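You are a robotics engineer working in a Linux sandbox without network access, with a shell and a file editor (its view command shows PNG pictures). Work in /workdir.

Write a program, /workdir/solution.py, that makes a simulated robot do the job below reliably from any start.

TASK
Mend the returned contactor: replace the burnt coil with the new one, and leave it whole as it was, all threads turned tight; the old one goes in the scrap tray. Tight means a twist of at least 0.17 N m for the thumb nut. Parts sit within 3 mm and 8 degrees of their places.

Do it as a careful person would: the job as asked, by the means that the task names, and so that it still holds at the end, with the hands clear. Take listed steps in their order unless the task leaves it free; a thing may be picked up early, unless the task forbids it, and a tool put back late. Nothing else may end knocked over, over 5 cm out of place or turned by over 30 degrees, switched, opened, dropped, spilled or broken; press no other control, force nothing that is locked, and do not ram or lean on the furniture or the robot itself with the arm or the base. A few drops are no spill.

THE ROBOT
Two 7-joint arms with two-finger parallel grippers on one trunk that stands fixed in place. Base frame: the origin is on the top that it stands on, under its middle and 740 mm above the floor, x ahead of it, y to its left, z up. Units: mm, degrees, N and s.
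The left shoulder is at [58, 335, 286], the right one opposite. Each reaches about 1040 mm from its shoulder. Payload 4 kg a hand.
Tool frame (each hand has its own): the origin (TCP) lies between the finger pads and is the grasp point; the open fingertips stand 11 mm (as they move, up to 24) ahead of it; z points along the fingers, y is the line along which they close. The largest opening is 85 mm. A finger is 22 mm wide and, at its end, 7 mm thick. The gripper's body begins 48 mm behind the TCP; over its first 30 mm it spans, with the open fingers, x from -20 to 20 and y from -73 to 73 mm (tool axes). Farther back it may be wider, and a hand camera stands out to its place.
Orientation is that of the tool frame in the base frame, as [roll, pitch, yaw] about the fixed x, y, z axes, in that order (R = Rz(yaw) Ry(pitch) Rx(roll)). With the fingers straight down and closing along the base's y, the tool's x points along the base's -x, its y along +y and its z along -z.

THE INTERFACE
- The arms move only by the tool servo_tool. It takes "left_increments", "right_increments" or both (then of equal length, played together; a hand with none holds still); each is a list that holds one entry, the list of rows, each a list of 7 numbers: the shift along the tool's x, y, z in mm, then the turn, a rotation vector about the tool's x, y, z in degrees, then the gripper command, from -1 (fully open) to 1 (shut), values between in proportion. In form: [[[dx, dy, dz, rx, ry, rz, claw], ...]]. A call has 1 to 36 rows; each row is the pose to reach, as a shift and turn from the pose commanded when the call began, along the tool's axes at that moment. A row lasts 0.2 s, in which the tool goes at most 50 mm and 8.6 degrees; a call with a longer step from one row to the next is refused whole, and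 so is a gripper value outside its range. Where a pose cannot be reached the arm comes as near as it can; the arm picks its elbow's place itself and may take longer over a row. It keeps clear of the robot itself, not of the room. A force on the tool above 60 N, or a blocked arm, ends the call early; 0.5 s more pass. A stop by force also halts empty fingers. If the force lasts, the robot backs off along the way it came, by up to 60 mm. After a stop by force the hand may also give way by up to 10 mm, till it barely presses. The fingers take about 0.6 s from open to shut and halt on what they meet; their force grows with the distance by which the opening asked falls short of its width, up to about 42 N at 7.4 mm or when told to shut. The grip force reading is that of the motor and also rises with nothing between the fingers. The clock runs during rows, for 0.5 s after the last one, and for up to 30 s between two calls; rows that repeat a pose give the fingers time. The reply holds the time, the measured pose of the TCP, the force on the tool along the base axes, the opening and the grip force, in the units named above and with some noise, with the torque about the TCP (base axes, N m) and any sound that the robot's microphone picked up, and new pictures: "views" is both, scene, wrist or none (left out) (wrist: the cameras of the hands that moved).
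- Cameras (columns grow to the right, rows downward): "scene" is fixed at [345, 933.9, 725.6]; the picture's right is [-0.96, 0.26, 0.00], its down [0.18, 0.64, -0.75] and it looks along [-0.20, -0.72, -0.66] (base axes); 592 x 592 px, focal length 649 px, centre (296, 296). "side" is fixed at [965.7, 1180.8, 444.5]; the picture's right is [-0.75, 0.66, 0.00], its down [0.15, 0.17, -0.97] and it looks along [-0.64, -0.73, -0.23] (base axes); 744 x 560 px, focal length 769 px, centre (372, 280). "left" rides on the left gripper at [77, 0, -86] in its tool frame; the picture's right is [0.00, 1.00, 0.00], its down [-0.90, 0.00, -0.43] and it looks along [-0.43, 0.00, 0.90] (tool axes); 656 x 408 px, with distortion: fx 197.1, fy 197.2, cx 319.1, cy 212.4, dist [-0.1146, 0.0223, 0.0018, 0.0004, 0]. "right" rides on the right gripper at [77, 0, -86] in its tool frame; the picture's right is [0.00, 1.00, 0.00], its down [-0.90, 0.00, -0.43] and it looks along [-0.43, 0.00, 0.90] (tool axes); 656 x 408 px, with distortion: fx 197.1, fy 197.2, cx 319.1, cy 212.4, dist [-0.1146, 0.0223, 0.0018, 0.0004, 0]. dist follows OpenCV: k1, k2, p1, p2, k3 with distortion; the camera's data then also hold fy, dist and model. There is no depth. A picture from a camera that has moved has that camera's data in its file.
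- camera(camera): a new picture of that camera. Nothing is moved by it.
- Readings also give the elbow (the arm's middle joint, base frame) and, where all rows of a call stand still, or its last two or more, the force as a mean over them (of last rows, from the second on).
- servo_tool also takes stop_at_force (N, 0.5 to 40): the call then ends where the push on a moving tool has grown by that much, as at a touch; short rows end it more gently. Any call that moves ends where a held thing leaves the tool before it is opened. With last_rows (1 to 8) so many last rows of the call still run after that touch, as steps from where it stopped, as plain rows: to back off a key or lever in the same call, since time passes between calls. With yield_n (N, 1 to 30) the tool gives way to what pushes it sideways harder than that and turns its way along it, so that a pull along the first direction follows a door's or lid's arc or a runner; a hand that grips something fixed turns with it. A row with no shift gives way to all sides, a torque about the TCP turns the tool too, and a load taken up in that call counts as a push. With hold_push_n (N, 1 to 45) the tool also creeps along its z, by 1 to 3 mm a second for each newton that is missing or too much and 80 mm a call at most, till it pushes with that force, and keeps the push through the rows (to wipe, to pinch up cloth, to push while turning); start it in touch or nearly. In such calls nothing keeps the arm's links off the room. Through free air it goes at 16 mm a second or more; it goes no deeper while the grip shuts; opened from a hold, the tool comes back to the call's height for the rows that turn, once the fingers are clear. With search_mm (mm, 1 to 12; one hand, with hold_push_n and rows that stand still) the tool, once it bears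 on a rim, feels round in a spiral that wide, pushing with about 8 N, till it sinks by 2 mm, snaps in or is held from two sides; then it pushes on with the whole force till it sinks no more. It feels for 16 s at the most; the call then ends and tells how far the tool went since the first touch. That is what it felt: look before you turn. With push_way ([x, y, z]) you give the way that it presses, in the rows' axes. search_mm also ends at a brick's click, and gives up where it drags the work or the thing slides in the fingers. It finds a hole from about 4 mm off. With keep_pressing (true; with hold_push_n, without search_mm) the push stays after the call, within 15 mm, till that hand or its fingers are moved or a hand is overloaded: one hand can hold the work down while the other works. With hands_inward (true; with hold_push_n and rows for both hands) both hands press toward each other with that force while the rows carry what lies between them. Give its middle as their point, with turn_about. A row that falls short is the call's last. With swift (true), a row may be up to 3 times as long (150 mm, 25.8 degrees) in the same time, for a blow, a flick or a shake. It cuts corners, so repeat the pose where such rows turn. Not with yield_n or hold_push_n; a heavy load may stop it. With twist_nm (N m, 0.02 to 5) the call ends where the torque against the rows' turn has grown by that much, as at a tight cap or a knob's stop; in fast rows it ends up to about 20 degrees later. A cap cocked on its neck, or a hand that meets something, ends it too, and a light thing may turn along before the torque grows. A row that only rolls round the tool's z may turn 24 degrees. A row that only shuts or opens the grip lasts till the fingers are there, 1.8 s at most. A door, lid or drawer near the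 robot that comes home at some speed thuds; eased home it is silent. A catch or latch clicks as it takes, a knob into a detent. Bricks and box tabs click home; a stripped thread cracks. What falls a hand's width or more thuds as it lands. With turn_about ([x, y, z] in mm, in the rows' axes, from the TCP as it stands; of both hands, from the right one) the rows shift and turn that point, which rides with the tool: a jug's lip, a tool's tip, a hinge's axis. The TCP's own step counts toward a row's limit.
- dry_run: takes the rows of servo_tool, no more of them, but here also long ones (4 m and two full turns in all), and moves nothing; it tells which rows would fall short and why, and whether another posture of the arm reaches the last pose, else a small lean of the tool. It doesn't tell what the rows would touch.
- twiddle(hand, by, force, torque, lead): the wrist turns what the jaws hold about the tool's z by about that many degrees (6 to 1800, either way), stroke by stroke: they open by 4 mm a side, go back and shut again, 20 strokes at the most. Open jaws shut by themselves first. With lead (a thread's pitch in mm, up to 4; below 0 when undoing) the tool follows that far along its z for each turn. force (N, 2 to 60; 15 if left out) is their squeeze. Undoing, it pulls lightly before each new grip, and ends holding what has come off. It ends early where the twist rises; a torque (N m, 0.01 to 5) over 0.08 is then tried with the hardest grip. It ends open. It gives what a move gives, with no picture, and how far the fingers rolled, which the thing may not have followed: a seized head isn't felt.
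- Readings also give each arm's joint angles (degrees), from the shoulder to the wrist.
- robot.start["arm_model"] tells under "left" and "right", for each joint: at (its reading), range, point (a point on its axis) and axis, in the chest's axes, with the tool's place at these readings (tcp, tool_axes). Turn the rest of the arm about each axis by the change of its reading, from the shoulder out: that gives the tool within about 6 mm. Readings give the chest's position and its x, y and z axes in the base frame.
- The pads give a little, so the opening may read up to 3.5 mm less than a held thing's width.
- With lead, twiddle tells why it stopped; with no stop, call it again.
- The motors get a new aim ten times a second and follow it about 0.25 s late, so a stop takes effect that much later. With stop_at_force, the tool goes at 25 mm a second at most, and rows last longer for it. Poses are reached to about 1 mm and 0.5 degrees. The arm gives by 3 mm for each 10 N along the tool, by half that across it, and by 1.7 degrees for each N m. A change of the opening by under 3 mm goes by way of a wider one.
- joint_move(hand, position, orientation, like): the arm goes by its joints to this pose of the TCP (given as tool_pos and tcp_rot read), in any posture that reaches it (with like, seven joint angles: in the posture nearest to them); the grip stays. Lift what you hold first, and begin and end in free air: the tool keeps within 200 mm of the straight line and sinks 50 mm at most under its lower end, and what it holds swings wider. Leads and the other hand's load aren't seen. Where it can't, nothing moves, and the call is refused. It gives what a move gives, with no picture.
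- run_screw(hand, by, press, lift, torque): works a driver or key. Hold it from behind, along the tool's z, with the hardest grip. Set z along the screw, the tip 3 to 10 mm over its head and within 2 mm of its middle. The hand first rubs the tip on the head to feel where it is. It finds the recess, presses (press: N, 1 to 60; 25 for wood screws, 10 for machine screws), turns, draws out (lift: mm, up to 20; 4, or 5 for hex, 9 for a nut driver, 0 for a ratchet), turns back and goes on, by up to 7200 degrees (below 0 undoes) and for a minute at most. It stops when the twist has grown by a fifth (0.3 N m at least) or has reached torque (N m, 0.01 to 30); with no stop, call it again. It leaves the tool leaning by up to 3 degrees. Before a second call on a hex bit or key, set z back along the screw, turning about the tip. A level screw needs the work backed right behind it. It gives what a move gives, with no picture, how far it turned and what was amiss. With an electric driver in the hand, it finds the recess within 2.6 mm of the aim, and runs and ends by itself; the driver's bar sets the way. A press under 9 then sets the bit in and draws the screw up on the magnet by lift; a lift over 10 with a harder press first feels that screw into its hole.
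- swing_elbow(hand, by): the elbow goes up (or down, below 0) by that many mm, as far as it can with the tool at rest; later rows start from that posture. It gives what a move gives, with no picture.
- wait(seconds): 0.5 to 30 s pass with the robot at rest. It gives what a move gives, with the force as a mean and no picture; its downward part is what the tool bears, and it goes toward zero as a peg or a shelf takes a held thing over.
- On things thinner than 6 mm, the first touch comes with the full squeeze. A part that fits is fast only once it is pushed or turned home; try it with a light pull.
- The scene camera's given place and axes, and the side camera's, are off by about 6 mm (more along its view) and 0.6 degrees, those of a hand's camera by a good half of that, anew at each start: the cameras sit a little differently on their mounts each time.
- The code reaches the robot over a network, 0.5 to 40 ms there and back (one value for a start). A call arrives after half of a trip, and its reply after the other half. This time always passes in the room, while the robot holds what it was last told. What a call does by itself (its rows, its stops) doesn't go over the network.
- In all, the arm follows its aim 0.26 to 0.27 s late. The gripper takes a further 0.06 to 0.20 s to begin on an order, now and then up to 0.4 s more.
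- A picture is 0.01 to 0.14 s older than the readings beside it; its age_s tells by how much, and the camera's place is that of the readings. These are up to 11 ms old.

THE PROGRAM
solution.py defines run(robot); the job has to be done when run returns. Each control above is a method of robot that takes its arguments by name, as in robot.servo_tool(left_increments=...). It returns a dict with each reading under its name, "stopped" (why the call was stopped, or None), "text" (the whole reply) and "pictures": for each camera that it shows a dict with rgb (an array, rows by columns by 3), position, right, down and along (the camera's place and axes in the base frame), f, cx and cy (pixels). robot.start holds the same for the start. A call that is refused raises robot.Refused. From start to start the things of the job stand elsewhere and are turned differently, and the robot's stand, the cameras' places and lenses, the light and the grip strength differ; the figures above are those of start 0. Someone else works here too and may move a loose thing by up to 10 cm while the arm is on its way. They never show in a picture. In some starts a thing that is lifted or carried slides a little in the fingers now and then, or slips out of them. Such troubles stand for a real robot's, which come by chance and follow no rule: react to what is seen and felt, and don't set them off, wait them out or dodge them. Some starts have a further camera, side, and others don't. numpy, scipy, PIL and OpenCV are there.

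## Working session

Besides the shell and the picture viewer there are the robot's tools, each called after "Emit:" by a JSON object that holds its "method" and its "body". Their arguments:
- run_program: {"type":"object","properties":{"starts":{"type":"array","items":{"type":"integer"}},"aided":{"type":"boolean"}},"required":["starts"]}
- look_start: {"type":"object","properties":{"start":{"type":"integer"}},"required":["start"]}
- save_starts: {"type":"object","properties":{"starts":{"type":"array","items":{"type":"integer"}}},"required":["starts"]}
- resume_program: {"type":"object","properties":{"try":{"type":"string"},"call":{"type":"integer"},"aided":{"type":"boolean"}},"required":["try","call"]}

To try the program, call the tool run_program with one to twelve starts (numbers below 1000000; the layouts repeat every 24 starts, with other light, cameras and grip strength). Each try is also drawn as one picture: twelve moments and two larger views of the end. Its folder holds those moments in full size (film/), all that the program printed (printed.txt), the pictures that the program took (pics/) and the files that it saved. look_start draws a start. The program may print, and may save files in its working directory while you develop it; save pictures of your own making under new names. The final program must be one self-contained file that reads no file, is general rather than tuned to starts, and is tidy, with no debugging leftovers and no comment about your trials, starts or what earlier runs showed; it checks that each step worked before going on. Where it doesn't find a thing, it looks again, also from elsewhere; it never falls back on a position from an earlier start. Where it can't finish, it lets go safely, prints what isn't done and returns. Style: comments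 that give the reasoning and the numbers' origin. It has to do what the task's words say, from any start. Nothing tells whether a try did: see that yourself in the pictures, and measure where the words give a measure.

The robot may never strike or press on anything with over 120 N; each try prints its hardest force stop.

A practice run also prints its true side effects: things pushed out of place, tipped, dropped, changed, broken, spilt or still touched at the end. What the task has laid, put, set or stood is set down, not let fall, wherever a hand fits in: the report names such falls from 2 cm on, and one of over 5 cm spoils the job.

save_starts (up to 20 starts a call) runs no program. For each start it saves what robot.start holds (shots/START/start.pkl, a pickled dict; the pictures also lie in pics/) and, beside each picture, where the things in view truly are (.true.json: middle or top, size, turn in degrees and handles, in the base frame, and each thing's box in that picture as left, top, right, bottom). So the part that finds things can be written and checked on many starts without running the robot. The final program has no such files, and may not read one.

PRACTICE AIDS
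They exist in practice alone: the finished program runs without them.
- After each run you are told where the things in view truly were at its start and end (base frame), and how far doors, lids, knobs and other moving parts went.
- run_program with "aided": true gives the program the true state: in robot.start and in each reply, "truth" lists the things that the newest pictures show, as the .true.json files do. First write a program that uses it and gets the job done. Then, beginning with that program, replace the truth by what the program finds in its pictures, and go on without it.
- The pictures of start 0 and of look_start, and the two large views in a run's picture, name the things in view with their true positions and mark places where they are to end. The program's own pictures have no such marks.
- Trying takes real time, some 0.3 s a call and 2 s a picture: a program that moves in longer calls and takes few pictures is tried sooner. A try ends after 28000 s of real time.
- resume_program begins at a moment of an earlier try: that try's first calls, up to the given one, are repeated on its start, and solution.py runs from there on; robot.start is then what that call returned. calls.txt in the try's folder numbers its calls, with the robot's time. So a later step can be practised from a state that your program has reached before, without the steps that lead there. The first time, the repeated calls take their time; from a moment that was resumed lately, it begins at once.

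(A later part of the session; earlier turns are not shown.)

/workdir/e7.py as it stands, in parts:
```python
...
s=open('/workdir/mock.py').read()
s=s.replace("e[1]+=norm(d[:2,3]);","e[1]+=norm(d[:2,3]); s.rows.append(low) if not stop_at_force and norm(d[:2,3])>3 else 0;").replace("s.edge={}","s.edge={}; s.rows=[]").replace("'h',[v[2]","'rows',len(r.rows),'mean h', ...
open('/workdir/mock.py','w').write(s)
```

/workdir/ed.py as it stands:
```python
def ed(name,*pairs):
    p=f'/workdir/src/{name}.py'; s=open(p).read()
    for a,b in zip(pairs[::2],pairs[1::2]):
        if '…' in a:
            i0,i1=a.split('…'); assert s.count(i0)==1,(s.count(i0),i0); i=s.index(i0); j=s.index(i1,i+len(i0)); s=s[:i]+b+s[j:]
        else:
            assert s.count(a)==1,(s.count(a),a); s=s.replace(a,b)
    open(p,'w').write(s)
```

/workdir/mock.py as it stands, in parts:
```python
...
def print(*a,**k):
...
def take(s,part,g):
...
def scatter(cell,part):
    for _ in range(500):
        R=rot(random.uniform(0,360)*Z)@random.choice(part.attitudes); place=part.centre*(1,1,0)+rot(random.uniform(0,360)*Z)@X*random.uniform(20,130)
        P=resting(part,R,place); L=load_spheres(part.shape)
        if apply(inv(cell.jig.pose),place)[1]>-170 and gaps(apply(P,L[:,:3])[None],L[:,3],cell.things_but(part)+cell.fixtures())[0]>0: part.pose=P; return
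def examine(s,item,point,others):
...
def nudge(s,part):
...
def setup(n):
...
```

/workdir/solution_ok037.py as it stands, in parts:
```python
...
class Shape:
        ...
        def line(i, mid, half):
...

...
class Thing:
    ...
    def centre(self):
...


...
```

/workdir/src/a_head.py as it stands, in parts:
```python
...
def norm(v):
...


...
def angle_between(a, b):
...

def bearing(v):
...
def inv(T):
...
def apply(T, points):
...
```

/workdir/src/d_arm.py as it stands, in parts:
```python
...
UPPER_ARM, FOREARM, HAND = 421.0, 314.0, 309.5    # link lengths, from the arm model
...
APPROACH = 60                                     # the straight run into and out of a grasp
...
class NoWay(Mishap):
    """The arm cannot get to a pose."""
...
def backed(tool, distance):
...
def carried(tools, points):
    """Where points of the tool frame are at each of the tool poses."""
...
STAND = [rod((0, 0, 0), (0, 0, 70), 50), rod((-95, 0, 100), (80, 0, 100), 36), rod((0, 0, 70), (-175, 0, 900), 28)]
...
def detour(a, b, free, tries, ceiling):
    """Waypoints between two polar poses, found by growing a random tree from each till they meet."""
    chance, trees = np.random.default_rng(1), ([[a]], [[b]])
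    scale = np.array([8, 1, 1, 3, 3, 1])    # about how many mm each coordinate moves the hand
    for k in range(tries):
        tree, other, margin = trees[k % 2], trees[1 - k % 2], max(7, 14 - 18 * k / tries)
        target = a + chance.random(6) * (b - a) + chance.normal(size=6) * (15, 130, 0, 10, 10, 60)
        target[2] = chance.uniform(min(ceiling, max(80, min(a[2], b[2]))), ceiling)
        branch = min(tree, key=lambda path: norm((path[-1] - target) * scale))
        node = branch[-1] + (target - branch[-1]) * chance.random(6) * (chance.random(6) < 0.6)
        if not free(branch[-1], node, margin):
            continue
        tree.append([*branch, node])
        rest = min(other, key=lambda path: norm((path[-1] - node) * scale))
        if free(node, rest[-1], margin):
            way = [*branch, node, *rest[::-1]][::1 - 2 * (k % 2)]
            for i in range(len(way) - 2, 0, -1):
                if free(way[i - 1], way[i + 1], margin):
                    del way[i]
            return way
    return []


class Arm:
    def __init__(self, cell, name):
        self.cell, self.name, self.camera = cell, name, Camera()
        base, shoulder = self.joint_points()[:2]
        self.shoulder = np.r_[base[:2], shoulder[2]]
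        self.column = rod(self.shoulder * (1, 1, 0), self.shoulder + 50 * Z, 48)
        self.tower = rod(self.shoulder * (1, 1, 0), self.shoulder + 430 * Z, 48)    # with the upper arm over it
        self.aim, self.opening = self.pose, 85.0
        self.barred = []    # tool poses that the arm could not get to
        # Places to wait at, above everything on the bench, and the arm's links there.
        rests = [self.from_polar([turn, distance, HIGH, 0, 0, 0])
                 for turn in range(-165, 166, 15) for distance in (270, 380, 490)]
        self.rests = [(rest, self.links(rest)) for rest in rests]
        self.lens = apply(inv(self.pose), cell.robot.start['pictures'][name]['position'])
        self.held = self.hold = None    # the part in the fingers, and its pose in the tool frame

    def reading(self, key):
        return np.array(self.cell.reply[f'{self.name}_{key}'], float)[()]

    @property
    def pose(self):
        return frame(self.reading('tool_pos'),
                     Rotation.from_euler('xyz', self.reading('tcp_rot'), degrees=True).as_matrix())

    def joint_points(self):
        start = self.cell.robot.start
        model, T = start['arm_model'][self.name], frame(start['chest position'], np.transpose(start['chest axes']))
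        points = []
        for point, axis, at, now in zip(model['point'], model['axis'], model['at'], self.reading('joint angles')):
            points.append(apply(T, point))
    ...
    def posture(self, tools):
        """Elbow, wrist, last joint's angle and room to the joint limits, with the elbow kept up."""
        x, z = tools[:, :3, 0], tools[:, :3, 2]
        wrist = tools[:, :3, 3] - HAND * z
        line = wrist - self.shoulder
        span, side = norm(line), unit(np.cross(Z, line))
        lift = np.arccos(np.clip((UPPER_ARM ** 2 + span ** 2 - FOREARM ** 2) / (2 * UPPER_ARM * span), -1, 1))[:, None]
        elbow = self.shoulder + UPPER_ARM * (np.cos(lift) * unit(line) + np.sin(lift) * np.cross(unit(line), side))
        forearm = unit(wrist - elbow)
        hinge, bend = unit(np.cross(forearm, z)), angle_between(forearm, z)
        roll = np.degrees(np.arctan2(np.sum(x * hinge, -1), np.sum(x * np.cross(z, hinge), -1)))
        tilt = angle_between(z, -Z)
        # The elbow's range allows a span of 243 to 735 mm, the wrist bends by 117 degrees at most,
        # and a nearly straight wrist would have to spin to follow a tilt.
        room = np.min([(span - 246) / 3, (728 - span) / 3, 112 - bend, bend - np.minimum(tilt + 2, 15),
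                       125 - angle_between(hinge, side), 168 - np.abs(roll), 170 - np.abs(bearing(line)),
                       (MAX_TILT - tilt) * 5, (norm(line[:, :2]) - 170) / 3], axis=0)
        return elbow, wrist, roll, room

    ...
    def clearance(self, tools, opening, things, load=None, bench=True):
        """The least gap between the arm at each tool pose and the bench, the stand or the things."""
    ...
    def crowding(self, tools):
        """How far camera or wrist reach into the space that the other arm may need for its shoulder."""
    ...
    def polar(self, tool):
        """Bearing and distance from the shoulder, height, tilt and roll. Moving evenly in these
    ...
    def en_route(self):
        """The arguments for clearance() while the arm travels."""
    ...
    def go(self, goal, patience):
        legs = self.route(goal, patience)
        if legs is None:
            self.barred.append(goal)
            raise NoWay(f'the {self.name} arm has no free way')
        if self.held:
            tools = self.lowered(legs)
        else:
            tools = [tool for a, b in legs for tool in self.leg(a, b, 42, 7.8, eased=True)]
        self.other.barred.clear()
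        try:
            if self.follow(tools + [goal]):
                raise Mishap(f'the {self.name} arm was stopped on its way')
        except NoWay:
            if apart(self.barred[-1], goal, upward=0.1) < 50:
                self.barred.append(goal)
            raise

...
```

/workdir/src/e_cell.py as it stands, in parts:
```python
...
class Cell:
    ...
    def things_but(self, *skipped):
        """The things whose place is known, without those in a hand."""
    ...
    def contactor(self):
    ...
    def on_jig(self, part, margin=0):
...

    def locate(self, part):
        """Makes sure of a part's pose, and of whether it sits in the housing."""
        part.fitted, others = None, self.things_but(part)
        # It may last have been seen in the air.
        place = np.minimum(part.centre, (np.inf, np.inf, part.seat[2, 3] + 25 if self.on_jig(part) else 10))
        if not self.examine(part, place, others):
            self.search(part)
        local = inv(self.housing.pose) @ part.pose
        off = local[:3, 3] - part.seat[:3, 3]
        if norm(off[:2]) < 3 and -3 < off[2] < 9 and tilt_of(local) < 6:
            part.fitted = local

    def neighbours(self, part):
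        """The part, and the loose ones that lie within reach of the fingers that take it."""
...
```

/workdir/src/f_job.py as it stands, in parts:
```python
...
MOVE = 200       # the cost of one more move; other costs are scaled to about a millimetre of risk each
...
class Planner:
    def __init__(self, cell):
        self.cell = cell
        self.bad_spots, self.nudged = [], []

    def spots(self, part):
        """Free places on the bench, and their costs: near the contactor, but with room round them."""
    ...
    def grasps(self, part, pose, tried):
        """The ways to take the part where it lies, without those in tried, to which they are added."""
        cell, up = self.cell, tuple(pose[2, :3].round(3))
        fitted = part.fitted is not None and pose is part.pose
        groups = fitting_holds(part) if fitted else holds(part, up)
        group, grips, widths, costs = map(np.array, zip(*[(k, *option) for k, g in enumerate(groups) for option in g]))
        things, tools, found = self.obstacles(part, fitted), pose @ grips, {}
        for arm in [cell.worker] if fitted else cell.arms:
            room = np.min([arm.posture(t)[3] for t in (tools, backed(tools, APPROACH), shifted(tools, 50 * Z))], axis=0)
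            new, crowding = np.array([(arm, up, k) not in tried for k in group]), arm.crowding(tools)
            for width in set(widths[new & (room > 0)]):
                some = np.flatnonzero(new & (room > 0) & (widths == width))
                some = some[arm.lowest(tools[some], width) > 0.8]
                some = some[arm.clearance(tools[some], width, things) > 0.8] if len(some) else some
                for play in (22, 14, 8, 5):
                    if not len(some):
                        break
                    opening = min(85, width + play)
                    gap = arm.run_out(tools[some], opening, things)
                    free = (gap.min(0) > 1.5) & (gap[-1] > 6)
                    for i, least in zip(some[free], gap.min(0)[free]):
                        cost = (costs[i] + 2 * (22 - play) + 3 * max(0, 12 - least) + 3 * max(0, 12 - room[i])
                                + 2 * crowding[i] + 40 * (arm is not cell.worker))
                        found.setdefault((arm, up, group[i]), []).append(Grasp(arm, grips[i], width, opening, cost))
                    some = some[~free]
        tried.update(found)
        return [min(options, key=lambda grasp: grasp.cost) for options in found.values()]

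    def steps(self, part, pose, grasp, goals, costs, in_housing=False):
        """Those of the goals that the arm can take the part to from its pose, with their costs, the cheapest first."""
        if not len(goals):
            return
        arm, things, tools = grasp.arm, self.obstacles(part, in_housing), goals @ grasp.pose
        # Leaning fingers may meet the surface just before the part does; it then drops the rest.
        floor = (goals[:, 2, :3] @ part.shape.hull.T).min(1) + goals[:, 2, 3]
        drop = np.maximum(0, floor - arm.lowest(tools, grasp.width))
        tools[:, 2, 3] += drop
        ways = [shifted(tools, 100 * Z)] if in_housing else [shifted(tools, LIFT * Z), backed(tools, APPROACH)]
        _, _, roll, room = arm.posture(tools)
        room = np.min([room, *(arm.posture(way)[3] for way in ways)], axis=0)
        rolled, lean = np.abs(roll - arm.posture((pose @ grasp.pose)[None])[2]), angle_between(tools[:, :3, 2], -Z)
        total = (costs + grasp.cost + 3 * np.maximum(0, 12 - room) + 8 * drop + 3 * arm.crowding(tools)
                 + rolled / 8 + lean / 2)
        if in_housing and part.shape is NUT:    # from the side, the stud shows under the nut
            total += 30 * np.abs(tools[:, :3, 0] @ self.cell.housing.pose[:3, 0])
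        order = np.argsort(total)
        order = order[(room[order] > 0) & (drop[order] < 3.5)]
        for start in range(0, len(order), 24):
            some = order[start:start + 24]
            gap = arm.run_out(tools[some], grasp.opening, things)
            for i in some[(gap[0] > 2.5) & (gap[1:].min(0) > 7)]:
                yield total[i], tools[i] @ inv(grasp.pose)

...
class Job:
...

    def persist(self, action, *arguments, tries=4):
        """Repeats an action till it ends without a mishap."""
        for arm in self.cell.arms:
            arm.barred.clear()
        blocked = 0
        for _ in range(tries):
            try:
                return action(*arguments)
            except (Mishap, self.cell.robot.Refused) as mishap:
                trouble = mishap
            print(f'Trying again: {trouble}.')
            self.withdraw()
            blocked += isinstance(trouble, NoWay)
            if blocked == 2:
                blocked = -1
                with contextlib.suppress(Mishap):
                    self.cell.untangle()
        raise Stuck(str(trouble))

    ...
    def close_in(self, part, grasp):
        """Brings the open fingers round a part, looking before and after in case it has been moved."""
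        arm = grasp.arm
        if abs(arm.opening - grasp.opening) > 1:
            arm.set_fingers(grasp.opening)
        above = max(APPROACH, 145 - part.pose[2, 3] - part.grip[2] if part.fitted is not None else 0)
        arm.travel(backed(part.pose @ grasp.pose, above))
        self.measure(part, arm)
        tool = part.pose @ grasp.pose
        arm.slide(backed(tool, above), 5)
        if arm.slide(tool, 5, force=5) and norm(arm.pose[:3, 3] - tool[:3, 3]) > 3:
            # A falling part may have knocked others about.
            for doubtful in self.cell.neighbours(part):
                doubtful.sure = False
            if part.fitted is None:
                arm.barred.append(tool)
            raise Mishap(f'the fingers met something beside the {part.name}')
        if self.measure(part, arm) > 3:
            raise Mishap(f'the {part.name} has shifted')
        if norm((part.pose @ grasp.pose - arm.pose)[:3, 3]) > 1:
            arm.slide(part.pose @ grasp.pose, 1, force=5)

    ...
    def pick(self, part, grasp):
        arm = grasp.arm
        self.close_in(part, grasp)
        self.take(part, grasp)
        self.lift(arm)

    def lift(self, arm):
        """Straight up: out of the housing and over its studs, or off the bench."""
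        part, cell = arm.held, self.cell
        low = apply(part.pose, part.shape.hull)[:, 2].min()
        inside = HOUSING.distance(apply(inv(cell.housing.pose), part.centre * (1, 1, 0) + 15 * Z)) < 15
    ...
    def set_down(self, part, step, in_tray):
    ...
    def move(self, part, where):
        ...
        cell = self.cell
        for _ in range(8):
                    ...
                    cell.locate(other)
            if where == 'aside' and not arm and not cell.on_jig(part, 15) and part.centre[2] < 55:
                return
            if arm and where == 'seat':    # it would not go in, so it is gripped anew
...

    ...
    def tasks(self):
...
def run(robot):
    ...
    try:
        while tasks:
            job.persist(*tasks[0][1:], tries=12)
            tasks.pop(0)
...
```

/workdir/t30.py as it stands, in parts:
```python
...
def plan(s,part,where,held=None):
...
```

```bash
cd /workdir && python3 - <<'E'
from ed import ed
ed('e_cell', """    def locate(self, part):
""", """    def out_of_the_way(self, part):
        \"\"\"Down on the bench, and too low or too far off to meet the hand that works on the contactor.\"\"\"
        tall = apply(part.pose, part.shape.hull)[:, 2].max() > 65    # the fingers' links pass at 73 mm
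        return part.centre[2] < 55 and not self.on_jig(part, 70 if tall else 15)

    def locate(self, part):
""")
ed('f_job', """            if where == 'aside' and not arm and not cell.on_jig(part, 15) and part.centre[2] < 55:
""", """            if where == 'aside' and not arm and cell.out_of_the_way(part):
""")
ed('f_job', """        self.bad_spots, self.nudged = [], []
""", """        self.bad_spots, self.nudged = [], []
        self.unreached = []    # an arm and a place, for each time that it could not get to a part there
""")
ed('f_job', """            new, crowding = np.array([(arm, up, k) not in tried for k in group]), arm.crowding(tools)
""", """            new, crowding = np.array([(arm, up, k) not in tried for k in group]), arm.crowding(tools)
            setbacks = sum(which is arm and norm(place - pose[:3, 3]) < 30 for which, place in self.unreached)
""")
ed('f_job', """                                + 2 * crowding[i] + 40 * (arm is not cell.worker))
""", """                                + 2 * crowding[i] + 40 * (arm is not cell.worker) + MOVE * setbacks ** 2)
""")
ed('f_job', """        arm = grasp.arm
        self.close_in(part, grasp)
        self.take(part, grasp)
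        self.lift(arm)
""", """        try:
            self.close_in(part, grasp)
        except NoWay:
            self.planner.unreached.append((grasp.arm, part.pose[:3, 3]))
            raise
        self.take(part, grasp)
        self.lift(grasp.arm)
""")
E
(OMP_NUM_THREADS=1 timeout 500 python3 mock.py 13,1 0.25 5 > m1.txt 2>&1 &); OMP_NUM_THREADS=1 timeout 500 python3 -u mock.py 5 0.25 5 2>&1 | grep -v '^(np' | cut -c1-200 | tail -22; cut -c1-200 m1.txt
```

```text
Trying again: the head slipped out of the fingers.
   take head right [ 15.1 168.9  28.1] up [ 0. -1.  0.] lean 45.0
Trying again: the right arm has no free way.
Trying again: the right arm has no free way.
   take head right [-40.  165.   28.1] up [ 0. -1.  0.] lean 38.0
Trying again: the right arm has no free way.
Trying again: the head slipped out of the fingers.
   take head right [-50.6 196.7  23.1] up [0. 0. 1.] lean 0.0
   take head left [-20.  125.   23.1] up [0. 0. 1.] lean 7.0
Trying again: there is no way to move the thumb nut.
Trying again: there is no way to move the thumb nut.
Trying again: there is no way to move the thumb nut.
Trying again: there is no way to move the thumb nut.
Trying again: there is no way to move the thumb nut.
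Trying again: there is no way to move the thumb nut.
Trying again: there is no way to move the thumb nut.
Trying again: there is no way to move the thumb nut.
Trying again: there is no way to move the thumb nut.
Trying again: there is no way to move the thumb nut.
Trying again: there is no way to move the thumb nut.
Trying again: there is no way to move the thumb nut.
5 left STUCK put on and tighten a thumb nut: there is no way to move the thumb nut LAST ['nudge thumb nut [0.9 0.5 0. ] True'] lifts 20 drops 18 nudges 12 t 1289 cpu 141 tight 4.8 other 61 strokes  {}
13 right ok lifts 20 drops 5 nudges 0 t 851 cpu 28 tight -3.1 other 33 strokes [216.0, 168.0] {} edge [114, 123, 235, 173, 235] len 3873 rows 297 mean h 90 >160: 22 [306, 137, 137, 153, 137]
1 left ok lifts 10 drops 0 nudges 0 t 553 cpu 6 tight 25.5 other 3 strokes [216.0, 216.0] {} edge [185, 235, 235, 235, 235] len 2844 rows 177 mean h 99 >160: 0 [137, 140, 137, 130, 137]
```

```bash
cd /workdir && cat > t32.py <<'E'
import mock,sys,time,pickle
from mock import *
n=int(sys.argv[1]); random.seed(n*1000+int(sys.argv[3])); r,job=setup(n); r.chance=float(sys.argv[2])
try:
    for t in job.tasks()[1:]: job.persist(*t[1:],tries=12)
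except Stuck as e: print('STUCK',e)
print(*r.drops,sep='\n'); c=job.cell
for p in c.parts: print(p.name,p.centre,p.pose[2,:3])
print([x[0].round() for x in job.planner.nudged])
E
OMP_NUM_THREADS=1 timeout 500 python3 -u t32.py 5 0.25 5 2>&1 | cut -c1-400
```

```text
STUCK there is no way to move the thumb nut
thumb nut up[-0.1  0.7  0.7] at[151. -27.]
armature up[0.  0.9 0.5] at[-8. 89.]
head up[0. 0. 1.] at[346. 151.]
head up[-0.  0. -1.] at[378. 209.]
head up[ 0. -1.  0.] at[344.  45.]
head up[0. 0. 1.] at[372. 111.]
nudge thumb nut [-0.3 -1.   0. ] True
nudge thumb nut [0.7 0.7 0. ] False
nudge thumb nut [-0.9 -0.5  0. ] False
nudge thumb nut [ 0.9 -0.5  0. ] True
nudge thumb nut [-1.   0.3  0. ] False
nudge thumb nut [1.  0.3 0. ] True
nudge thumb nut [-0.7 -0.7  0. ] False
nudge thumb nut [0.3 1.  0. ] True
nudge thumb nut [-0.7 -0.7  0. ] False
nudge thumb nut [0.5 0.9 0. ] True
nudge thumb nut [-0. -1.  0.] True
nudge thumb nut [0.9 0.5 0. ] True
thumb nut [109.9 -52.9  10.8] [-0.1  0.7  0.7]
thumb nut [160.  -55.    8.6] [0. 0. 1.]
head [  60.  -175.    79.1] [-0.  0.  1.]
armature [  60.  -175.    70.1] [-0.  0.  1.]
burnt coil [134.   86.   19.6] [0. 0. 1.]
new coil [  61.5 -175.    40.5] [-0.  0.  1.]
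[array([ 87., -24.,  11.]), array([ 78., -58.,  11.]), array([102., -33.,  11.]), array([ 72., -51.,  11.]), array([102., -68.,  11.]), array([ 69., -59.,  11.]), array([102., -50.,  11.]), array([ 78., -75.,  11.]), array([ 87., -41.,  11.]), array([ 62., -66.,  11.]), array([ 80., -35.,  11.]), array([ 80., -70.,  11.])]
```

```bash
cd /workdir && python3 - <<'E'
from ed import ed
ed('f_job', """        for spot in self.bad_spots:
            free &= norm(places[:, :2] - spot[:2]) > reach + 30
""", """        for spot, radius in self.bad_spots:
            free &= norm(places[:, :2] - spot[:2]) > reach + radius
""")
ed('f_job', """self.planner.bad_spots.append(goal[:3, 3])""", """self.planner.bad_spots.append((goal[:3, 3], 30))""")
ed('f_job', """        self.grasp = None

""", """        self.grasp = None
        self.cornered = Counter()    # how often there was no way to take a part

""")
ed('a_head', "from collections import namedtuple", "from collections import Counter, namedtuple")
ed('f_job', """    def next_step(self, part, where, holder=None):
""", """    def make_room(self, part):
        \"\"\"Carries off one of the loose parts beside a part. Says whether there was one to take.\"\"\"
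        self.planner.bad_spots.append((part.centre, BESIDE))
        for other in self.cell.neighbours(part)[1:]:
            step = other is not self.cell.burnt_coil and self.planner.plan(other, 'aside')
            if step:
                self.pick(other, step.grasp)
                self.set_down(other, step, False)
                return True
        return False

    def next_step(self, part, where, holder=None):
""")
ed('f_job', """            if not holder and part.fitted is None:
                self.nudge(part)
""", """            if not holder and part.fitted is None:
                self.cornered[part] += 1
                if self.cornered[part] < 3 or not self.make_room(part):
                    self.nudge(part)
""")
ed('f_job', """            if arm and where == 'seat':    # it would not go in, so it is gripped anew
                self.set_down(part, self.next_step(part, 'aside', arm), False)
""", """            if arm and (where == 'seat' or arm.held is not part):    # what would not go in is gripped anew
                self.set_down(arm.held, self.next_step(arm.held, 'aside', arm), False)
""")
ed('e_cell', """SEEN = 0.5    # the least quality (see Cell.quality) at which a thing counts as recognised
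""", """SEEN = 0.5      # the least quality (see Cell.quality) at which a thing counts as recognised
BESIDE = 130    # within this distance a part may be in the way of the hand that takes another
""")
ed('e_cell', """        \"\"\"The part, and the loose ones that lie within reach of the fingers that take it.\"\"\"""", """        \"\"\"The part, and the loose ones that lie beside it.\"\"\"""")
ed('e_cell', "norm(other.centre - part.centre) < 130]", "norm(other.centre - part.centre) < BESIDE]")
E
OMP_NUM_THREADS=1 timeout 500 python3 -u t32.py 5 0.25 5 2>&1 | cut -c1-400
cat > many.sh <<'E'
#!/bin/bash
# many.sh CHANCE SEEDS... : two mock processes, results in mk_SEED.txt
c=$1; shift
printf '%s\n' "$@" | OMP_NUM_THREADS=1 xargs -P2 -I{} sh -c "python3 mock.py all $c {} > mk_{}.txt 2>&1"
E
chmod +x many.sh
```

```text
thumb nut up[-0.1  0.7  0.7] at[151. -27.]
armature up[0.  0.9 0.5] at[-8. 89.]
head up[0. 0. 1.] at[346. 151.]
head up[-0.  0. -1.] at[378. 209.]
head up[ 0. -1.  0.] at[344.  45.]
head up[0. 0. 1.] at[372. 111.]
nudge thumb nut [-0.3 -1.   0. ] True
nudge thumb nut [0.7 0.7 0. ] False
nudge thumb nut [-0.9 -0.5  0. ] False
nudge thumb nut [-0.7 -0.7  0. ] False
nudge thumb nut [1. 0. 0.] True
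nudge thumb nut [ 1.  -0.3  0. ] True
thumb nut up[-0.  0. -1.] at[393.  54.]
thumb nut up[0. 0. 1.] at[318.  53.]
thumb nut [  60.  -141.   110.5] [0. 0. 1.]
thumb nut [  60.  -209.   111.3] [0. 0. 1.]
head [  60.  -175.    79.1] [-0.  0.  1.]
armature [  60.  -175.    70.1] [-0.  0.  1.]
burnt coil [134.   86.   19.6] [0. 0. 1.]
new coil [  61.5 -175.    40.5] [-0.  0.  1.]
[array([ 87., -24.,  11.]), array([ 78., -58.,  11.]), array([102., -33.,  11.]), array([ 72., -51.,  11.]), array([ 47., -75.,  11.]), array([ 82., -75.,  11.])]
```

```bash
cd /workdir && ./many.sh 0.2 11 12 13 14 15 16; cat mk_1[1-6].txt | grep -c ' ok '; grep -v ' ok ' mk_1[1-6].txt | cut -c1-330
```

```text
Still running in the background as job /tmp/bash_jobs.1000/415bc0552ca1 (pid 11666).
```

```bash
cd /workdir; pgrep -fa mock.py | cut -c1-80; wc -l mk_1[1-6].txt; cat mk_1[1-6].txt | grep -c ' ok '; grep -v ' ok ' mk_1[1-6].txt | cut -c1-330
```

```text
11670 xargs -P2 -I{} sh -c python3 mock.py all 0.2 {} > mk_{}.txt 2>&1
11856 sh -c python3 mock.py all 0.2 15 > mk_15.txt 2>&1
11992 sh -c python3 mock.py all 0.2 16 > mk_16.txt 2>&1
   24 mk_11.txt
   23 mk_12.txt
   24 mk_13.txt
   23 mk_14.txt
   20 mk_15.txt
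    5 mk_16.txt
  119 total
108
mk_11.txt:   ROOM -24 [-156.1  185.   380. ]
mk_11.txt:5 left STUCK fit the armature: the right arm has no free way LAST ['armature up[ 0.7 -0.7  0. ] at[ 52. -93.]'] lifts 12 drops 4 nudges 1 t 643 cpu 130 tight 4.8 other 79 strokes  {'there is no way to move the armature.': 1, 'the left arm has no free way.': 6, 'the right arm has no free way.': 4} edge [115, 235, 122, 1
mk_11.txt:14 right STUCK fit the new coil: the new coil slipped out of the fingers LAST ['new coil up[ 0. -1.  0.] at[-389.   -3.]'] lifts 26 drops 8 nudges 0 t 1103 cpu 141 tight 3.6 other 172 strokes  {'the left arm has no free way.': 4} edge [195, 152, 95, 163, 82] len 8220 rows 563 mean h 73 >160: 34 [148, 130, 130, 130, 342
mk_12.txt:2 left STUCK put on and tighten a thumb nut: the thumb nut slipped out of the fingers LAST ['thumb nut up[0. 0. 1.] at[-282.   40.]'] lifts 20 drops 6 nudges 0 t 882 cpu 90 tight 4.6 other 103 strokes  {'the left arm has no free way.': 7} edge [102, 95, 235, 118, 81] len 4464 rows 363 mean h 77 >160: 10 [349, 132, 132,
mk_12.txt:18 right STUCK lay the nut aside: the left arm has no free way LAST ['thumb nut up[-0.1  1.   0. ] at[93. -9.]'] lifts 1 drops 1 nudges 0 t 175 cpu 39 tight 8.5 other 10 strokes  {'the left arm has no free way.': 9, 'there is no way to move the thumb nut.': 2} edge [191] len 56 rows 3 mean h 128 >160: 0 [130]
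mk_12.txt:21 right STUCK put on and tighten a thumb nut: there is no way to move the thumb nut LAST ['thumb nut up[-0.1  0.7  0.7] at[-34. 247.]'] lifts 14 drops 3 nudges 0 t 629 cpu 25 tight 3.3 other 25 strokes  {'there is no way to move the thumb nut.': 10} edge [235, 235, 235, 185, 235] len 2909 rows 209 mean h 82 >160: 0 [1
mk_13.txt:   VIEWS 0 head [-169.9 -311.3   23.1]
mk_13.txt:18 right STUCK fit the head: no view LAST ['head up[-0.  0. -1.] at[-486.  180.]'] lifts 17 drops 5 nudges 0 t 826 cpu 87 tight 8.5 other 130 strokes  {'the right arm has no free way.': 1} edge [115, -163, -263, -173, 159] len 8910 rows 582 mean h 71 >160: 36 [130, 141, 275, 144, 157]
mk_14.txt:2 left STUCK fit the new coil: the right arm has no free way LAST ['new coil up[ 0. -1.  0.] at[310. 205.]'] lifts 9 drops 2 nudges 0 t 477 cpu 284 tight 4.6 other 39 strokes  {'the right arm has no free way.': 10} edge [115, 115, 235, 118, 97] len 2225 rows 164 mean h 86 >160: 10 [130, 130, 130, 130, 348]
mk_15.txt:1 left STUCK put on and tighten a thumb nut: there is no way to move the thumb nut LAST ['thumb nut up[0. 0. 1.] at[-101.  178.]'] lifts 9 drops 1 nudges 0 t 548 cpu 19 tight 25.5 other 3 strokes  {'there is no way to move the thumb nut.': 12} edge [235, 235, 235, 235, 235] len 2237 rows 140 mean h 97 >160: 0 [130, 140
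mk_15.txt:2 left STUCK fit the new coil: there is no way to move the new coil LAST ['new coil up[-0.6  0.8  0. ] at[-19. 240.]'] lifts 9 drops 4 nudges 0 t 644 cpu 31 tight 4.6 other 76 strokes  {'there is no way to move the new coil.': 11} edge [115, 115, 235, 182, 133] len 1690 rows 136 mean h 90 >160: 8 [130, 130, 84, 179, 83
```

```bash
cd /workdir && pkill -f 'mock.py all'; cat > t33.py <<'E'
import mock,sys,time,pickle
from mock import *
n=int(sys.argv[1]); random.seed(n*1000+int(sys.argv[2])); r,job=setup(n); r.chance=.2
_go=Arm.go; cnt=[0]
def go(s,goal,patience):
    try: _go(s,goal,patience)
    except NoWay:
        if patience>300:
            o,th,ld=s.en_route(); e=np.array([s.aim,goal])
            print('NOWAY',s.name,'held',s.held and s.held.name,'from',s.polar(s.aim).round(),'to',s.polar(goal).round(),'xyz',goal[:3,3].round(),'other',s.other.polar(s.other.aim).round()[[0,1,2,5]],'room',s.posture(e)[3].round(),'gap',s.clearance(e,o,th,ld).round(),'gap w/o other',s.clearance(e,o,s.cell.things_but()).round()[1],flush=True)
        raise
Arm.go=go
try:
    for t in job.tasks()[1:]: job.persist(*t[1:],tries=12)
except Stuck as e: print('STUCK',e)
print(*r.drops[-3:],sep='\n'); c=job.cell
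print([(p.name[:5],p.centre.round().tolist()) for p in c.parts if p.fitted is None])
E
(OMP_NUM_THREADS=1 timeout 280 python3 -u t33.py 5 11 > m1.txt 2>&1; OMP_NUM_THREADS=1 timeout 280 python3 -u t33.py 18 12 >> m1.txt 2>&1) & OMP_NUM_THREADS=1 timeout 450 python3 -u t33.py 2 14 > m2.txt 2>&1;  OMP_NUM_THREADS=1 timeout 120 python3 -u t33.py 2 12 >> m2.txt 2>&1; cat m1.txt m2.txt | sed -E 's/ +/ /g; s/\. / /g; s/\.\]/]/g; s/\[ /[/g' | cut -c1-230
```

```text
NOWAY left held None from [-131 257 77 15 45 -19] to [-144 187 70 51 -5 -96] xyz [-92 220 70] other [-90 270 380 -0] room [30 10] gap [26 -12] gap w/o other -12.0
NOWAY right held None from [-90 270 380 0 -0 -0] to [102 515 95 14 5 108] xyz [-44 174 95] other [-131 257 77 -19] room [25 43] gap [189 -66] gap w/o other -12.0
NOWAY left held None from [-131 300 380 0 -0 -19] to [-144 187 70 51 -5 -96] xyz [-92 220 70] other [-90 270 380 -0] room [25 10] gap [23 -12] gap w/o other -12.0
NOWAY left held None from [75 490 380 0 -0 -0] to [-139 221 100 5 5 139] xyz [-107 185 100] other [113 559 73 67] room [18 11] gap [58 -12] gap w/o other -12.0
NOWAY right held None from [113 559 73 -48 20 67] to [105 534 98 14 -4 75] xyz [-82 185 98] other [75 490 380 0] room [10 35] gap [25 -12] gap w/o other -12.0
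 ROOM -24 [-156.1 185 380 ]
NOWAY left held None from [75 490 380 0 -0 0] to [-139 221 100 5 5 139] xyz [-107 185 100] other [113 559 380 67] room [18 11] gap [58 -27] gap w/o other -12.0
NOWAY right held None from [113 559 380 -48 20 67] to [105 534 98 14 -4 -105] xyz [-82 185 98] other [75 490 380 0] room [-24 35] gap [25 -12] gap w/o other -12.0
NOWAY left held None from [75 490 380 0 -0 0] to [-143 243 91 18 24 -37] xyz [-136 185 91] other [113 559 380 67] room [18 12] gap [58 -80] gap w/o other -12.0
NOWAY left held None from [75 490 380 0 -0 0] to [-139 221 100 5 5 139] xyz [-107 185 100] other [113 559 380 67] room [18 11] gap [58 -27] gap w/o other -12.0
NOWAY right held None from [113 559 380 -48 20 67] to [105 534 98 14 -4 -105] xyz [-82 185 98] other [75 490 380 0] room [-24 35] gap [25 -12] gap w/o other -12.0
STUCK the right arm has no free way
armature up[0.7 -0.7 0 ] at[112 11]
nudge armature [1 0 0] True
armature up[0.7 -0.7 0 ] at[52 -93]
[('thumb', [160.0, -55.0, 9.0]), ('thumb', [180.0, -175.0, 9.0]), ('head', [-50.0, -156.0, 23.0]), ('armat', [-100.0, 185.0, 21.0]), ('burnt', [134.0, 86.0, 20.0])]
NOWAY left held None from [60 380 380 0 -0 -0] to [-158 94 88 38 30 -22] xyz [-27 295 88] other [30 490 380 0] room [24 6] gap [200 -12] gap w/o other -12.0
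NOWAY left held None from [60 380 380 0 -0 -0] to [-157 98 87 38 29 -53] xyz [-30 292 87] other [30 490 380 0] room [24 5] gap [200 -12] gap w/o other -12.0
NOWAY left held None from [60 380 380 0 -0 -0] to [-158 94 88 38 30 -22] xyz [-27 295 88] other [30 490 380 0] room [24 6] gap [200 -12] gap w/o other -12.0
NOWAY left held None from [60 380 380 0 -0 -0] to [-157 98 87 38 29 -53] xyz [-30 292 87] other [30 490 380 0] room [24 5] gap [200 -12] gap w/o other -12.0
NOWAY left held None from [60 380 380 0 -0 -0] to [-158 94 88 38 30 -22] xyz [-27 295 88] other [30 490 380 -0] room [24 6] gap [200 -12] gap w/o other -12.0
NOWAY left held None from [60 380 380 0 -0 -0] to [-158 94 88 38 30 -22] xyz [-27 295 88] other [30 490 380 -0] room [24 6] gap [200 -12] gap w/o other -12.0
NOWAY left held None from [60 380 380 0 -0 -0] to [-157 98 87 38 29 -53] xyz [-30 292 87] other [30 490 380 -0] room [24 5] gap [200 -12] gap w/o other -12.0
NOWAY left held None from [60 380 380 0 -0 -0] to [-158 94 88 38 30 -22] xyz [-27 295 88] other [30 490 380 -0] room [24 6] gap [200 -12] gap w/o other -12.0
NOWAY left held None from [60 380 380 0 -0 -0] to [-158 94 88 38 30 -22] xyz [-27 295 88] other [30 490 380 -0] room [24 6] gap [200 -12] gap w/o other -12.0
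STUCK the left arm has no free way
thumb nut up[-0.1 1 0 ] at[93 -9]
[('thumb', [19.0, 268.0, 12.0]), ('new c', [87.0, -91.0, 25.0])]
NOWAY right held new coil from [114 506 87 -28 -11 -69] to [-113 209 86 -9 47 11] xyz [-22 -523 86] other [-165 270 380 0] room [31 35] gap [25 -12] gap w/o other -12.0
NOWAY right held new coil from [114 506 87 -28 -11 -69] to [-106 278 87 -29 8 -104] xyz [-14 -598 87] other [-165 270 380 -0] room [31 12] gap [25 -12] gap w/o other -12.0
NOWAY right held new coil from [114 506 380 -28 -11 -69] to [-106 278 87 -29 8 -104] xyz [-14 -598 87] other [-165 270 380 -0] room [28 12] gap [8 -12] gap w/o other -12.0
NOWAY right held new coil from [114 506 380 -28 -11 -69] to [-115 207 86 35 33 -47] xyz [-28 -518 86] other [-165 270 380 -0] room [28 30] gap [8 -12] gap w/o other -12.0
NOWAY right held new coil from [114 506 380 -28 -11 -69] to [-114 209 86 15 46 -18] xyz [-25 -521 86] other [-165 270 380 -0] room [28 35] gap [8 -12] gap w/o other -12.0
NOWAY right held new coil from [114 506 380 -28 -11 -69] to [-106 278 87 -29 8 -104] xyz [-14 -598 87] other [-165 270 380 -0] room [28 12] gap [8 -12] gap w/o other -12.0
NOWAY right held new coil from [114 506 380 -28 -11 -69] to [-115 207 86 35 33 -47] xyz [-28 -518 86] other [-165 270 380 -0] room [28 30] gap [8 -12] gap w/o other -12.0
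NOWAY right held new coil from [114 506 380 -28 -11 -69] to [-114 209 86 15 46 -18] xyz [-25 -521 86] other [-165 270 380 -0] room [28 35] gap [8 -12] gap w/o other -12.0
NOWAY right held new coil from [114 506 380 -28 -11 -69] to [-106 278 87 -29 8 -104] xyz [-14 -598 87] other [-165 270 380 -0] room [28 12] gap [8 -12] gap w/o other -12.0
NOWAY right held new coil from [114 506 380 -28 -11 -69] to [-115 207 86 35 33 -47] xyz [-28 -518 86] other [-165 270 380 -0] room [28 30] gap [8 -12] gap w/o other -12.0
STUCK the right arm has no free way
new coil up[-0 0 -1] at[358 161]
new coil up[0 -1 0] at[310 205]
[('thumb', [180.0, -75.0, 9.0]), ('thumb', [180.0, -175.0, 9.0]), ('head', [180.0, 65.0, 23.0]), ('armat', [-60.0, -175.0, 21.0]), ('burnt', [47.0, 163.0, 20.0]), ('new c', [-145.0, 135.0, 370.0])]
NOWAY left held thumb nut from [-103 526 85 -5 14 21] to [-103 550 80 40 -32 51] xyz [-68 -205 80] other [-15 270 380 0] room [38 18] gap [15 -12] gap w/o other -12.0
NOWAY left held thumb nut from [-103 526 85 -5 14 21] to [-95 860 80 -38 -34 -48] xyz [-10 -527 80] other [-60 380 380 -0] room [38 2] gap [15 -12] gap w/o other -12.0
NOWAY left held thumb nut from [-103 490 380 0 -0 21] to [-103 550 80 40 -32 51] xyz [-68 -205 80] other [-60 380 380 -0] room [18 18] gap [26 -12] gap w/o other -12.0
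NOWAY left held thumb nut from [-103 490 380 0 -0 21] to [-95 860 80 -38 -34 -48] xyz [-10 -527 80] other [-60 490 380 0] room [18 2] gap [26 -12] gap w/o other -12.0
NOWAY left held thumb nut from [-103 490 380 0 -0 21] to [-103 550 80 40 -32 51] xyz [-68 -205 80] other [-60 490 380 0] room [18 18] gap [26 -12] gap w/o other -12.0
NOWAY left held thumb nut from [-103 490 380 0 -0 21] to [-103 550 80 40 -32 51] xyz [-68 -205 80] other [-60 490 380 0] room [18 18] gap [26 -12] gap w/o other -12.0
NOWAY left held thumb nut from [-103 490 380 0 -0 21] to [-95 860 80 -38 -34 -48] xyz [-10 -527 80] other [-60 490 380 0] room [18 2] gap [26 -12] gap w/o other -12.0
STUCK the thumb nut slipped out of the fingers
thumb nut up[-0 0 -1] at[239 -121]
thumb nut up[-0.1 1 0 ] at[-314 97]
thumb nut up[0 0 1] at[-282 40]
[('thumb', [-61.0, -173.0, 36.0]), ('thumb', [175.0, -99.0, 9.0]), ('burnt', [47.0, 163.0, 20.0])]
```

```bash
cd /workdir && cp -r src src_bak9 && python3 - <<'E'
from ed import ed
# setbacks by wrist position, in place of the planner's own list
ed('f_job', """        self.unreached = []    # an arm and a place, for each time that it could not get to a part there
""", "")
ed('f_job', """            setbacks = sum(which is arm and norm(place - pose[:3, 3]) < 30 for which, place in self.unreached)
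""", """            doubts = arm.doubts(backed(tools, APPROACH))
            new &= fitted | (doubts < 3)
""")
ed('f_job', "MOVE * setbacks ** 2)", "MOVE * doubts[i])")
ed('f_job', """        try:
            self.close_in(part, grasp)
        except NoWay:
            self.planner.unreached.append((grasp.arm, part.pose[:3, 3]))
            raise
""", """        self.close_in(part, grasp)
""")
ed('f_job', "                 + rolled / 8 + lean / 2)", "                 + rolled / 8 + lean / 2 + MOVE * arm.doubts(ways[0]))")
ed('f_job', """    def persist(self, action, *arguments, tries=4):
        \"\"\"Repeats an action till it ends without a mishap.\"\"\"
        for arm in self.cell.arms:
            arm.barred.clear()
        blocked = 0
        for _ in range(tries):
""", """    def persist(self, action, *arguments, tries=20):
        \"\"\"Repeats an action till it ends without a mishap.\"\"\"
        for arm in self.cell.arms:
            arm.barred, arm.missed = [], []
        blocked = 0
        for _ in range(tries):
""")
ed('f_job', "job.persist(*tasks[0][1:], tries=12)", "job.persist(*tasks[0][1:])")
ed('d_arm', """        self.barred = []    # tool poses that the arm could not get to
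""", """        # Tool poses that the arm could not get to: as things stand now, and at any time in the present task.
        self.barred, self.missed = [], []
""")
ed('d_arm', """    @property
    def other(self):
""", """    def doubts(self, tools):
        \"\"\"How many missed poses had the wrist, and so the whole arm, about where these have it.\"\"\"
        wrists, missed = (carried(np.reshape(poses, (-1, 4, 4)), [-HAND * Z]) for poses in (tools, self.missed))
        return (norm(wrists - missed[:, 0]) < 120).sum(1)

    @property
    def other(self):
""")
ed('d_arm', """            self.barred.append(goal)
            raise NoWay(f'the {self.name} arm has no free way')
""", """            self.barred.append(goal)
            self.missed.append(goal)
            raise NoWay(f'the {self.name} arm has no free way')
""")
ed('d_arm', """                self.barred.append(goal)
            raise

""", """                self.barred.append(goal)
                self.missed.append(goal)
            raise

""")
ed('d_arm', """        tilt = angle_between(z, -Z)
""", """        tilt = angle_between(z, -Z)
        # If it reached across behind the stand's pole, the arm would be shut in there.
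        own, pole = np.sign(self.shoulder[1]), STAND[-1].centre - self.shoulder
        unhooked = np.maximum(own * (bearing(line) - bearing(pole)), (own * wrist[:, 1] + 40) / 3)
""")
ed('d_arm', "(norm(line[:, :2]) - 170) / 3], axis=0)", "(norm(line[:, :2]) - 170) / 3, unhooked], axis=0)")
ed('d_arm', """        target = a + chance.random(6) * (b - a) + chance.normal(size=6) * (15, 130, 0, 10, 10, 60)
""", """        # The tight places are at the ends, so later tries keep nearer to the root.
        root, share = tree[0][0], chance.random(6) ** (1 + 4 * k / tries)
        target = root + share * (other[0][0] - root) + chance.normal(size=6) * (15, 130, 0, 10, 10, 60)
""")
s=open('mock.py').read()
s=s.replace("        if apply(inv(cell.jig.pose),place)[1]>-170 and","        l=apply(inv(cell.easel.pose),place) if cell.easel.pose is not None else (999,0)\n        if not (abs(l[0])<215 and -5<l[1]<400) and apply(inv(cell.jig.pose),place)[1]>-170 and")
s=s.replace("job.persist(*t[1:],tries=12)","job.persist(*t[1:])")
open('mock.py','w').write(s)
E
sed -i 's/,tries=12)/)/' t33.py t32.py; awk 'length>120 {print FILENAME": "FNR": "length}' src/[a-f]_*.py
(OMP_NUM_THREADS=1 timeout 560 python3 mock.py 0,2,5,14,18,1,4,8,12,13,22 > m1.txt 2>&1 &); for a in "5 11" "18 12" "2 14" "2 12"; do echo "== $a"; OMP_NUM_THREADS=1 timeout 200 python3 -u t33.py $a 2>&1 | grep -E 'NOWAY|STUCK|Error|^\[' | sed -E 's/ +/ /g; s/\. / /g; s/\.\]/]/g; s/\[ /[/g; s/ gap w.*//' | cut -c1-200 | head -8; done; sed -E 's/strokes.*\] \{/{/; s/edge.*len/len/' m1.txt
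```

```text
== 5 11
NOWAY left held None from [-131 257 77 15 45 -19] to [-144 187 70 51 -5 -96] xyz [-92 220 70] other [-90 270 380 0] room [21 10] gap [26 -12]
NOWAY left held None from [-139 306 136 0 -0 -161] to [-154 213 94 50 -12 -104] xyz [-132 236 94] other [-90 380 380 0] room [7 12] gap [47 -12]
NOWAY right held head from [100 502 121 37 -6 -100] to [109 491 95 -51 -10 -79] xyz [-99 134 95] other [-132 221 125 -48] room [36 9] gap [14 -32]
NOWAY left held thumb nut from [-77 519 83 -0 0 137] to [-92 583 165 0 -0 152] xyz [35 -252 165] other [-75 490 380 0] room [31 16] gap [45 -22]
[('burnt', [134.0, 86.0, 20.0])]
== 18 12
NOWAY left held None from [60 380 380 0 -0 0] to [-158 93 87 38 30 -52] xyz [-26 296 87] other [30 490 380 0] room [24 6] gap [200 -12]
NOWAY left held None from [60 380 380 0 -0 -0] to [-158 93 87 38 30 -52] xyz [-26 296 87] other [30 380 380 0] room [24 6] gap [200 -12]
NOWAY left held None from [60 380 380 0 -0 -0] to [-158 93 87 38 30 -52] xyz [-26 296 87] other [30 380 380 -0] room [24 6] gap [200 -12]
NOWAY left held None from [60 380 380 0 -0 -0] to [-158 93 87 38 30 -52] xyz [-26 296 87] other [30 380 380 -0] room [24 6] gap [200 -12]
NOWAY left held None from [60 380 380 0 -0 -0] to [-158 93 87 38 30 -52] xyz [-26 296 87] other [30 380 380 -0] room [24 6] gap [200 -12]
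NOWAY left held None from [60 380 380 0 -0 -0] to [-158 93 87 38 30 -52] xyz [-26 296 87] other [30 380 380 -0] room [24 6] gap [200 -12]
NOWAY left held None from [60 380 380 0 -0 -0] to [-158 93 87 38 30 -52] xyz [-26 296 87] other [30 380 380 -0] room [24 6] gap [200 -12]
NOWAY left held None from [60 380 380 0 -0 -0] to [-158 93 87 38 30 -52] xyz [-26 296 87] other [30 380 380 -0] room [24 6] gap [200 -12]
== 2 14
NOWAY right held new coil from [114 506 87 -28 -11 -69] to [-113 209 86 -9 47 11] xyz [-22 -523 86] other [-165 270 380 -0] room [6 35] gap [25 -12]
[('burnt', [47.0, 163.0, 20.0])]
== 2 12
NOWAY left held thumb nut from [-103 526 85 -5 14 21] to [-103 550 80 40 -32 51] xyz [-68 -205 80] other [-15 270 380 0] room [14 9] gap [15 -12]
NOWAY left held thumb nut from [-103 526 85 -5 14 21] to [-95 860 80 -38 -34 -48] xyz [-10 -527 80] other [-60 380 380 -0] room [14 2] gap [15 -12]
[('burnt', [47.0, 163.0, 20.0])]
0 right ok lifts 11 drops 0 nudges 0 t 618 cpu 16 tight 3.4 other 26 {} len 3092 rows 196 mean h 89 >160: 0 [148, 139, 132, 130, 137]
2 left ok lifts 11 drops 0 nudges 0 t 662 cpu 18 tight 4.6 other 24 {} len 3260 rows 237 mean h 97 >160: 0 [137, 151, 132, 136, 150]
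5 left ok lifts 11 drops 0 nudges 0 t 609 cpu 19 tight 4.8 other 4 {} len 2705 rows 199 mean h 100 >160: 0 [137, 148, 132, 130, 132]
14 right ok lifts 11 drops 0 nudges 0 t 606 cpu 12 tight 3.6 other 25 {} len 2596 rows 171 mean h 95 >160: 0 [148, 137, 137, 130, 132]
18 right ok lifts 11 drops 0 nudges 0 t 658 cpu 27 tight 7.0 other 25 {} len 4031 rows 319 mean h 115 >160: 31 [137, 137, 152, 240, 157]
1 left ok lifts 10 drops 0 nudges 0 t 552 cpu 5 tight 9.9 other 3 {} len 2798 rows 175 mean h 98 >160: 0 [137, 139, 137, 130, 137]
4 right ok lifts 11 drops 0 nudges 0 t 588 cpu 7 tight -3.0 other 13 {} len 2816 rows 187 mean h 100 >160: 0 [137, 137, 137, 130, 137]
8 right ok lifts 11 drops 0 nudges 0 t 619 cpu 11 tight -2.9 other 22 {} len 3683 rows 241 mean h 90 >160: 0 [137, 137, 137, 130, 132]
12 left ok lifts 10 drops 0 nudges 0 t 544 cpu 5 tight 74.0 other 1 {} len 2937 rows 202 mean h 94 >160: 0 [142, 137, 137, 130, 132]
13 right ok lifts 11 drops 0 nudges 0 t 582 cpu 9 tight -3.1 other 11 {} len 2784 rows 181 mean h 96 >160: 0 [137, 137, 137, 153, 132]
22 right ok lifts 11 drops 0 nudges 0 t 630 cpu 21 tight -3.1 other 26 {} len 3964 rows 267 mean h 115 >160: 31 [137, 154, 137, 130, 277]
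```

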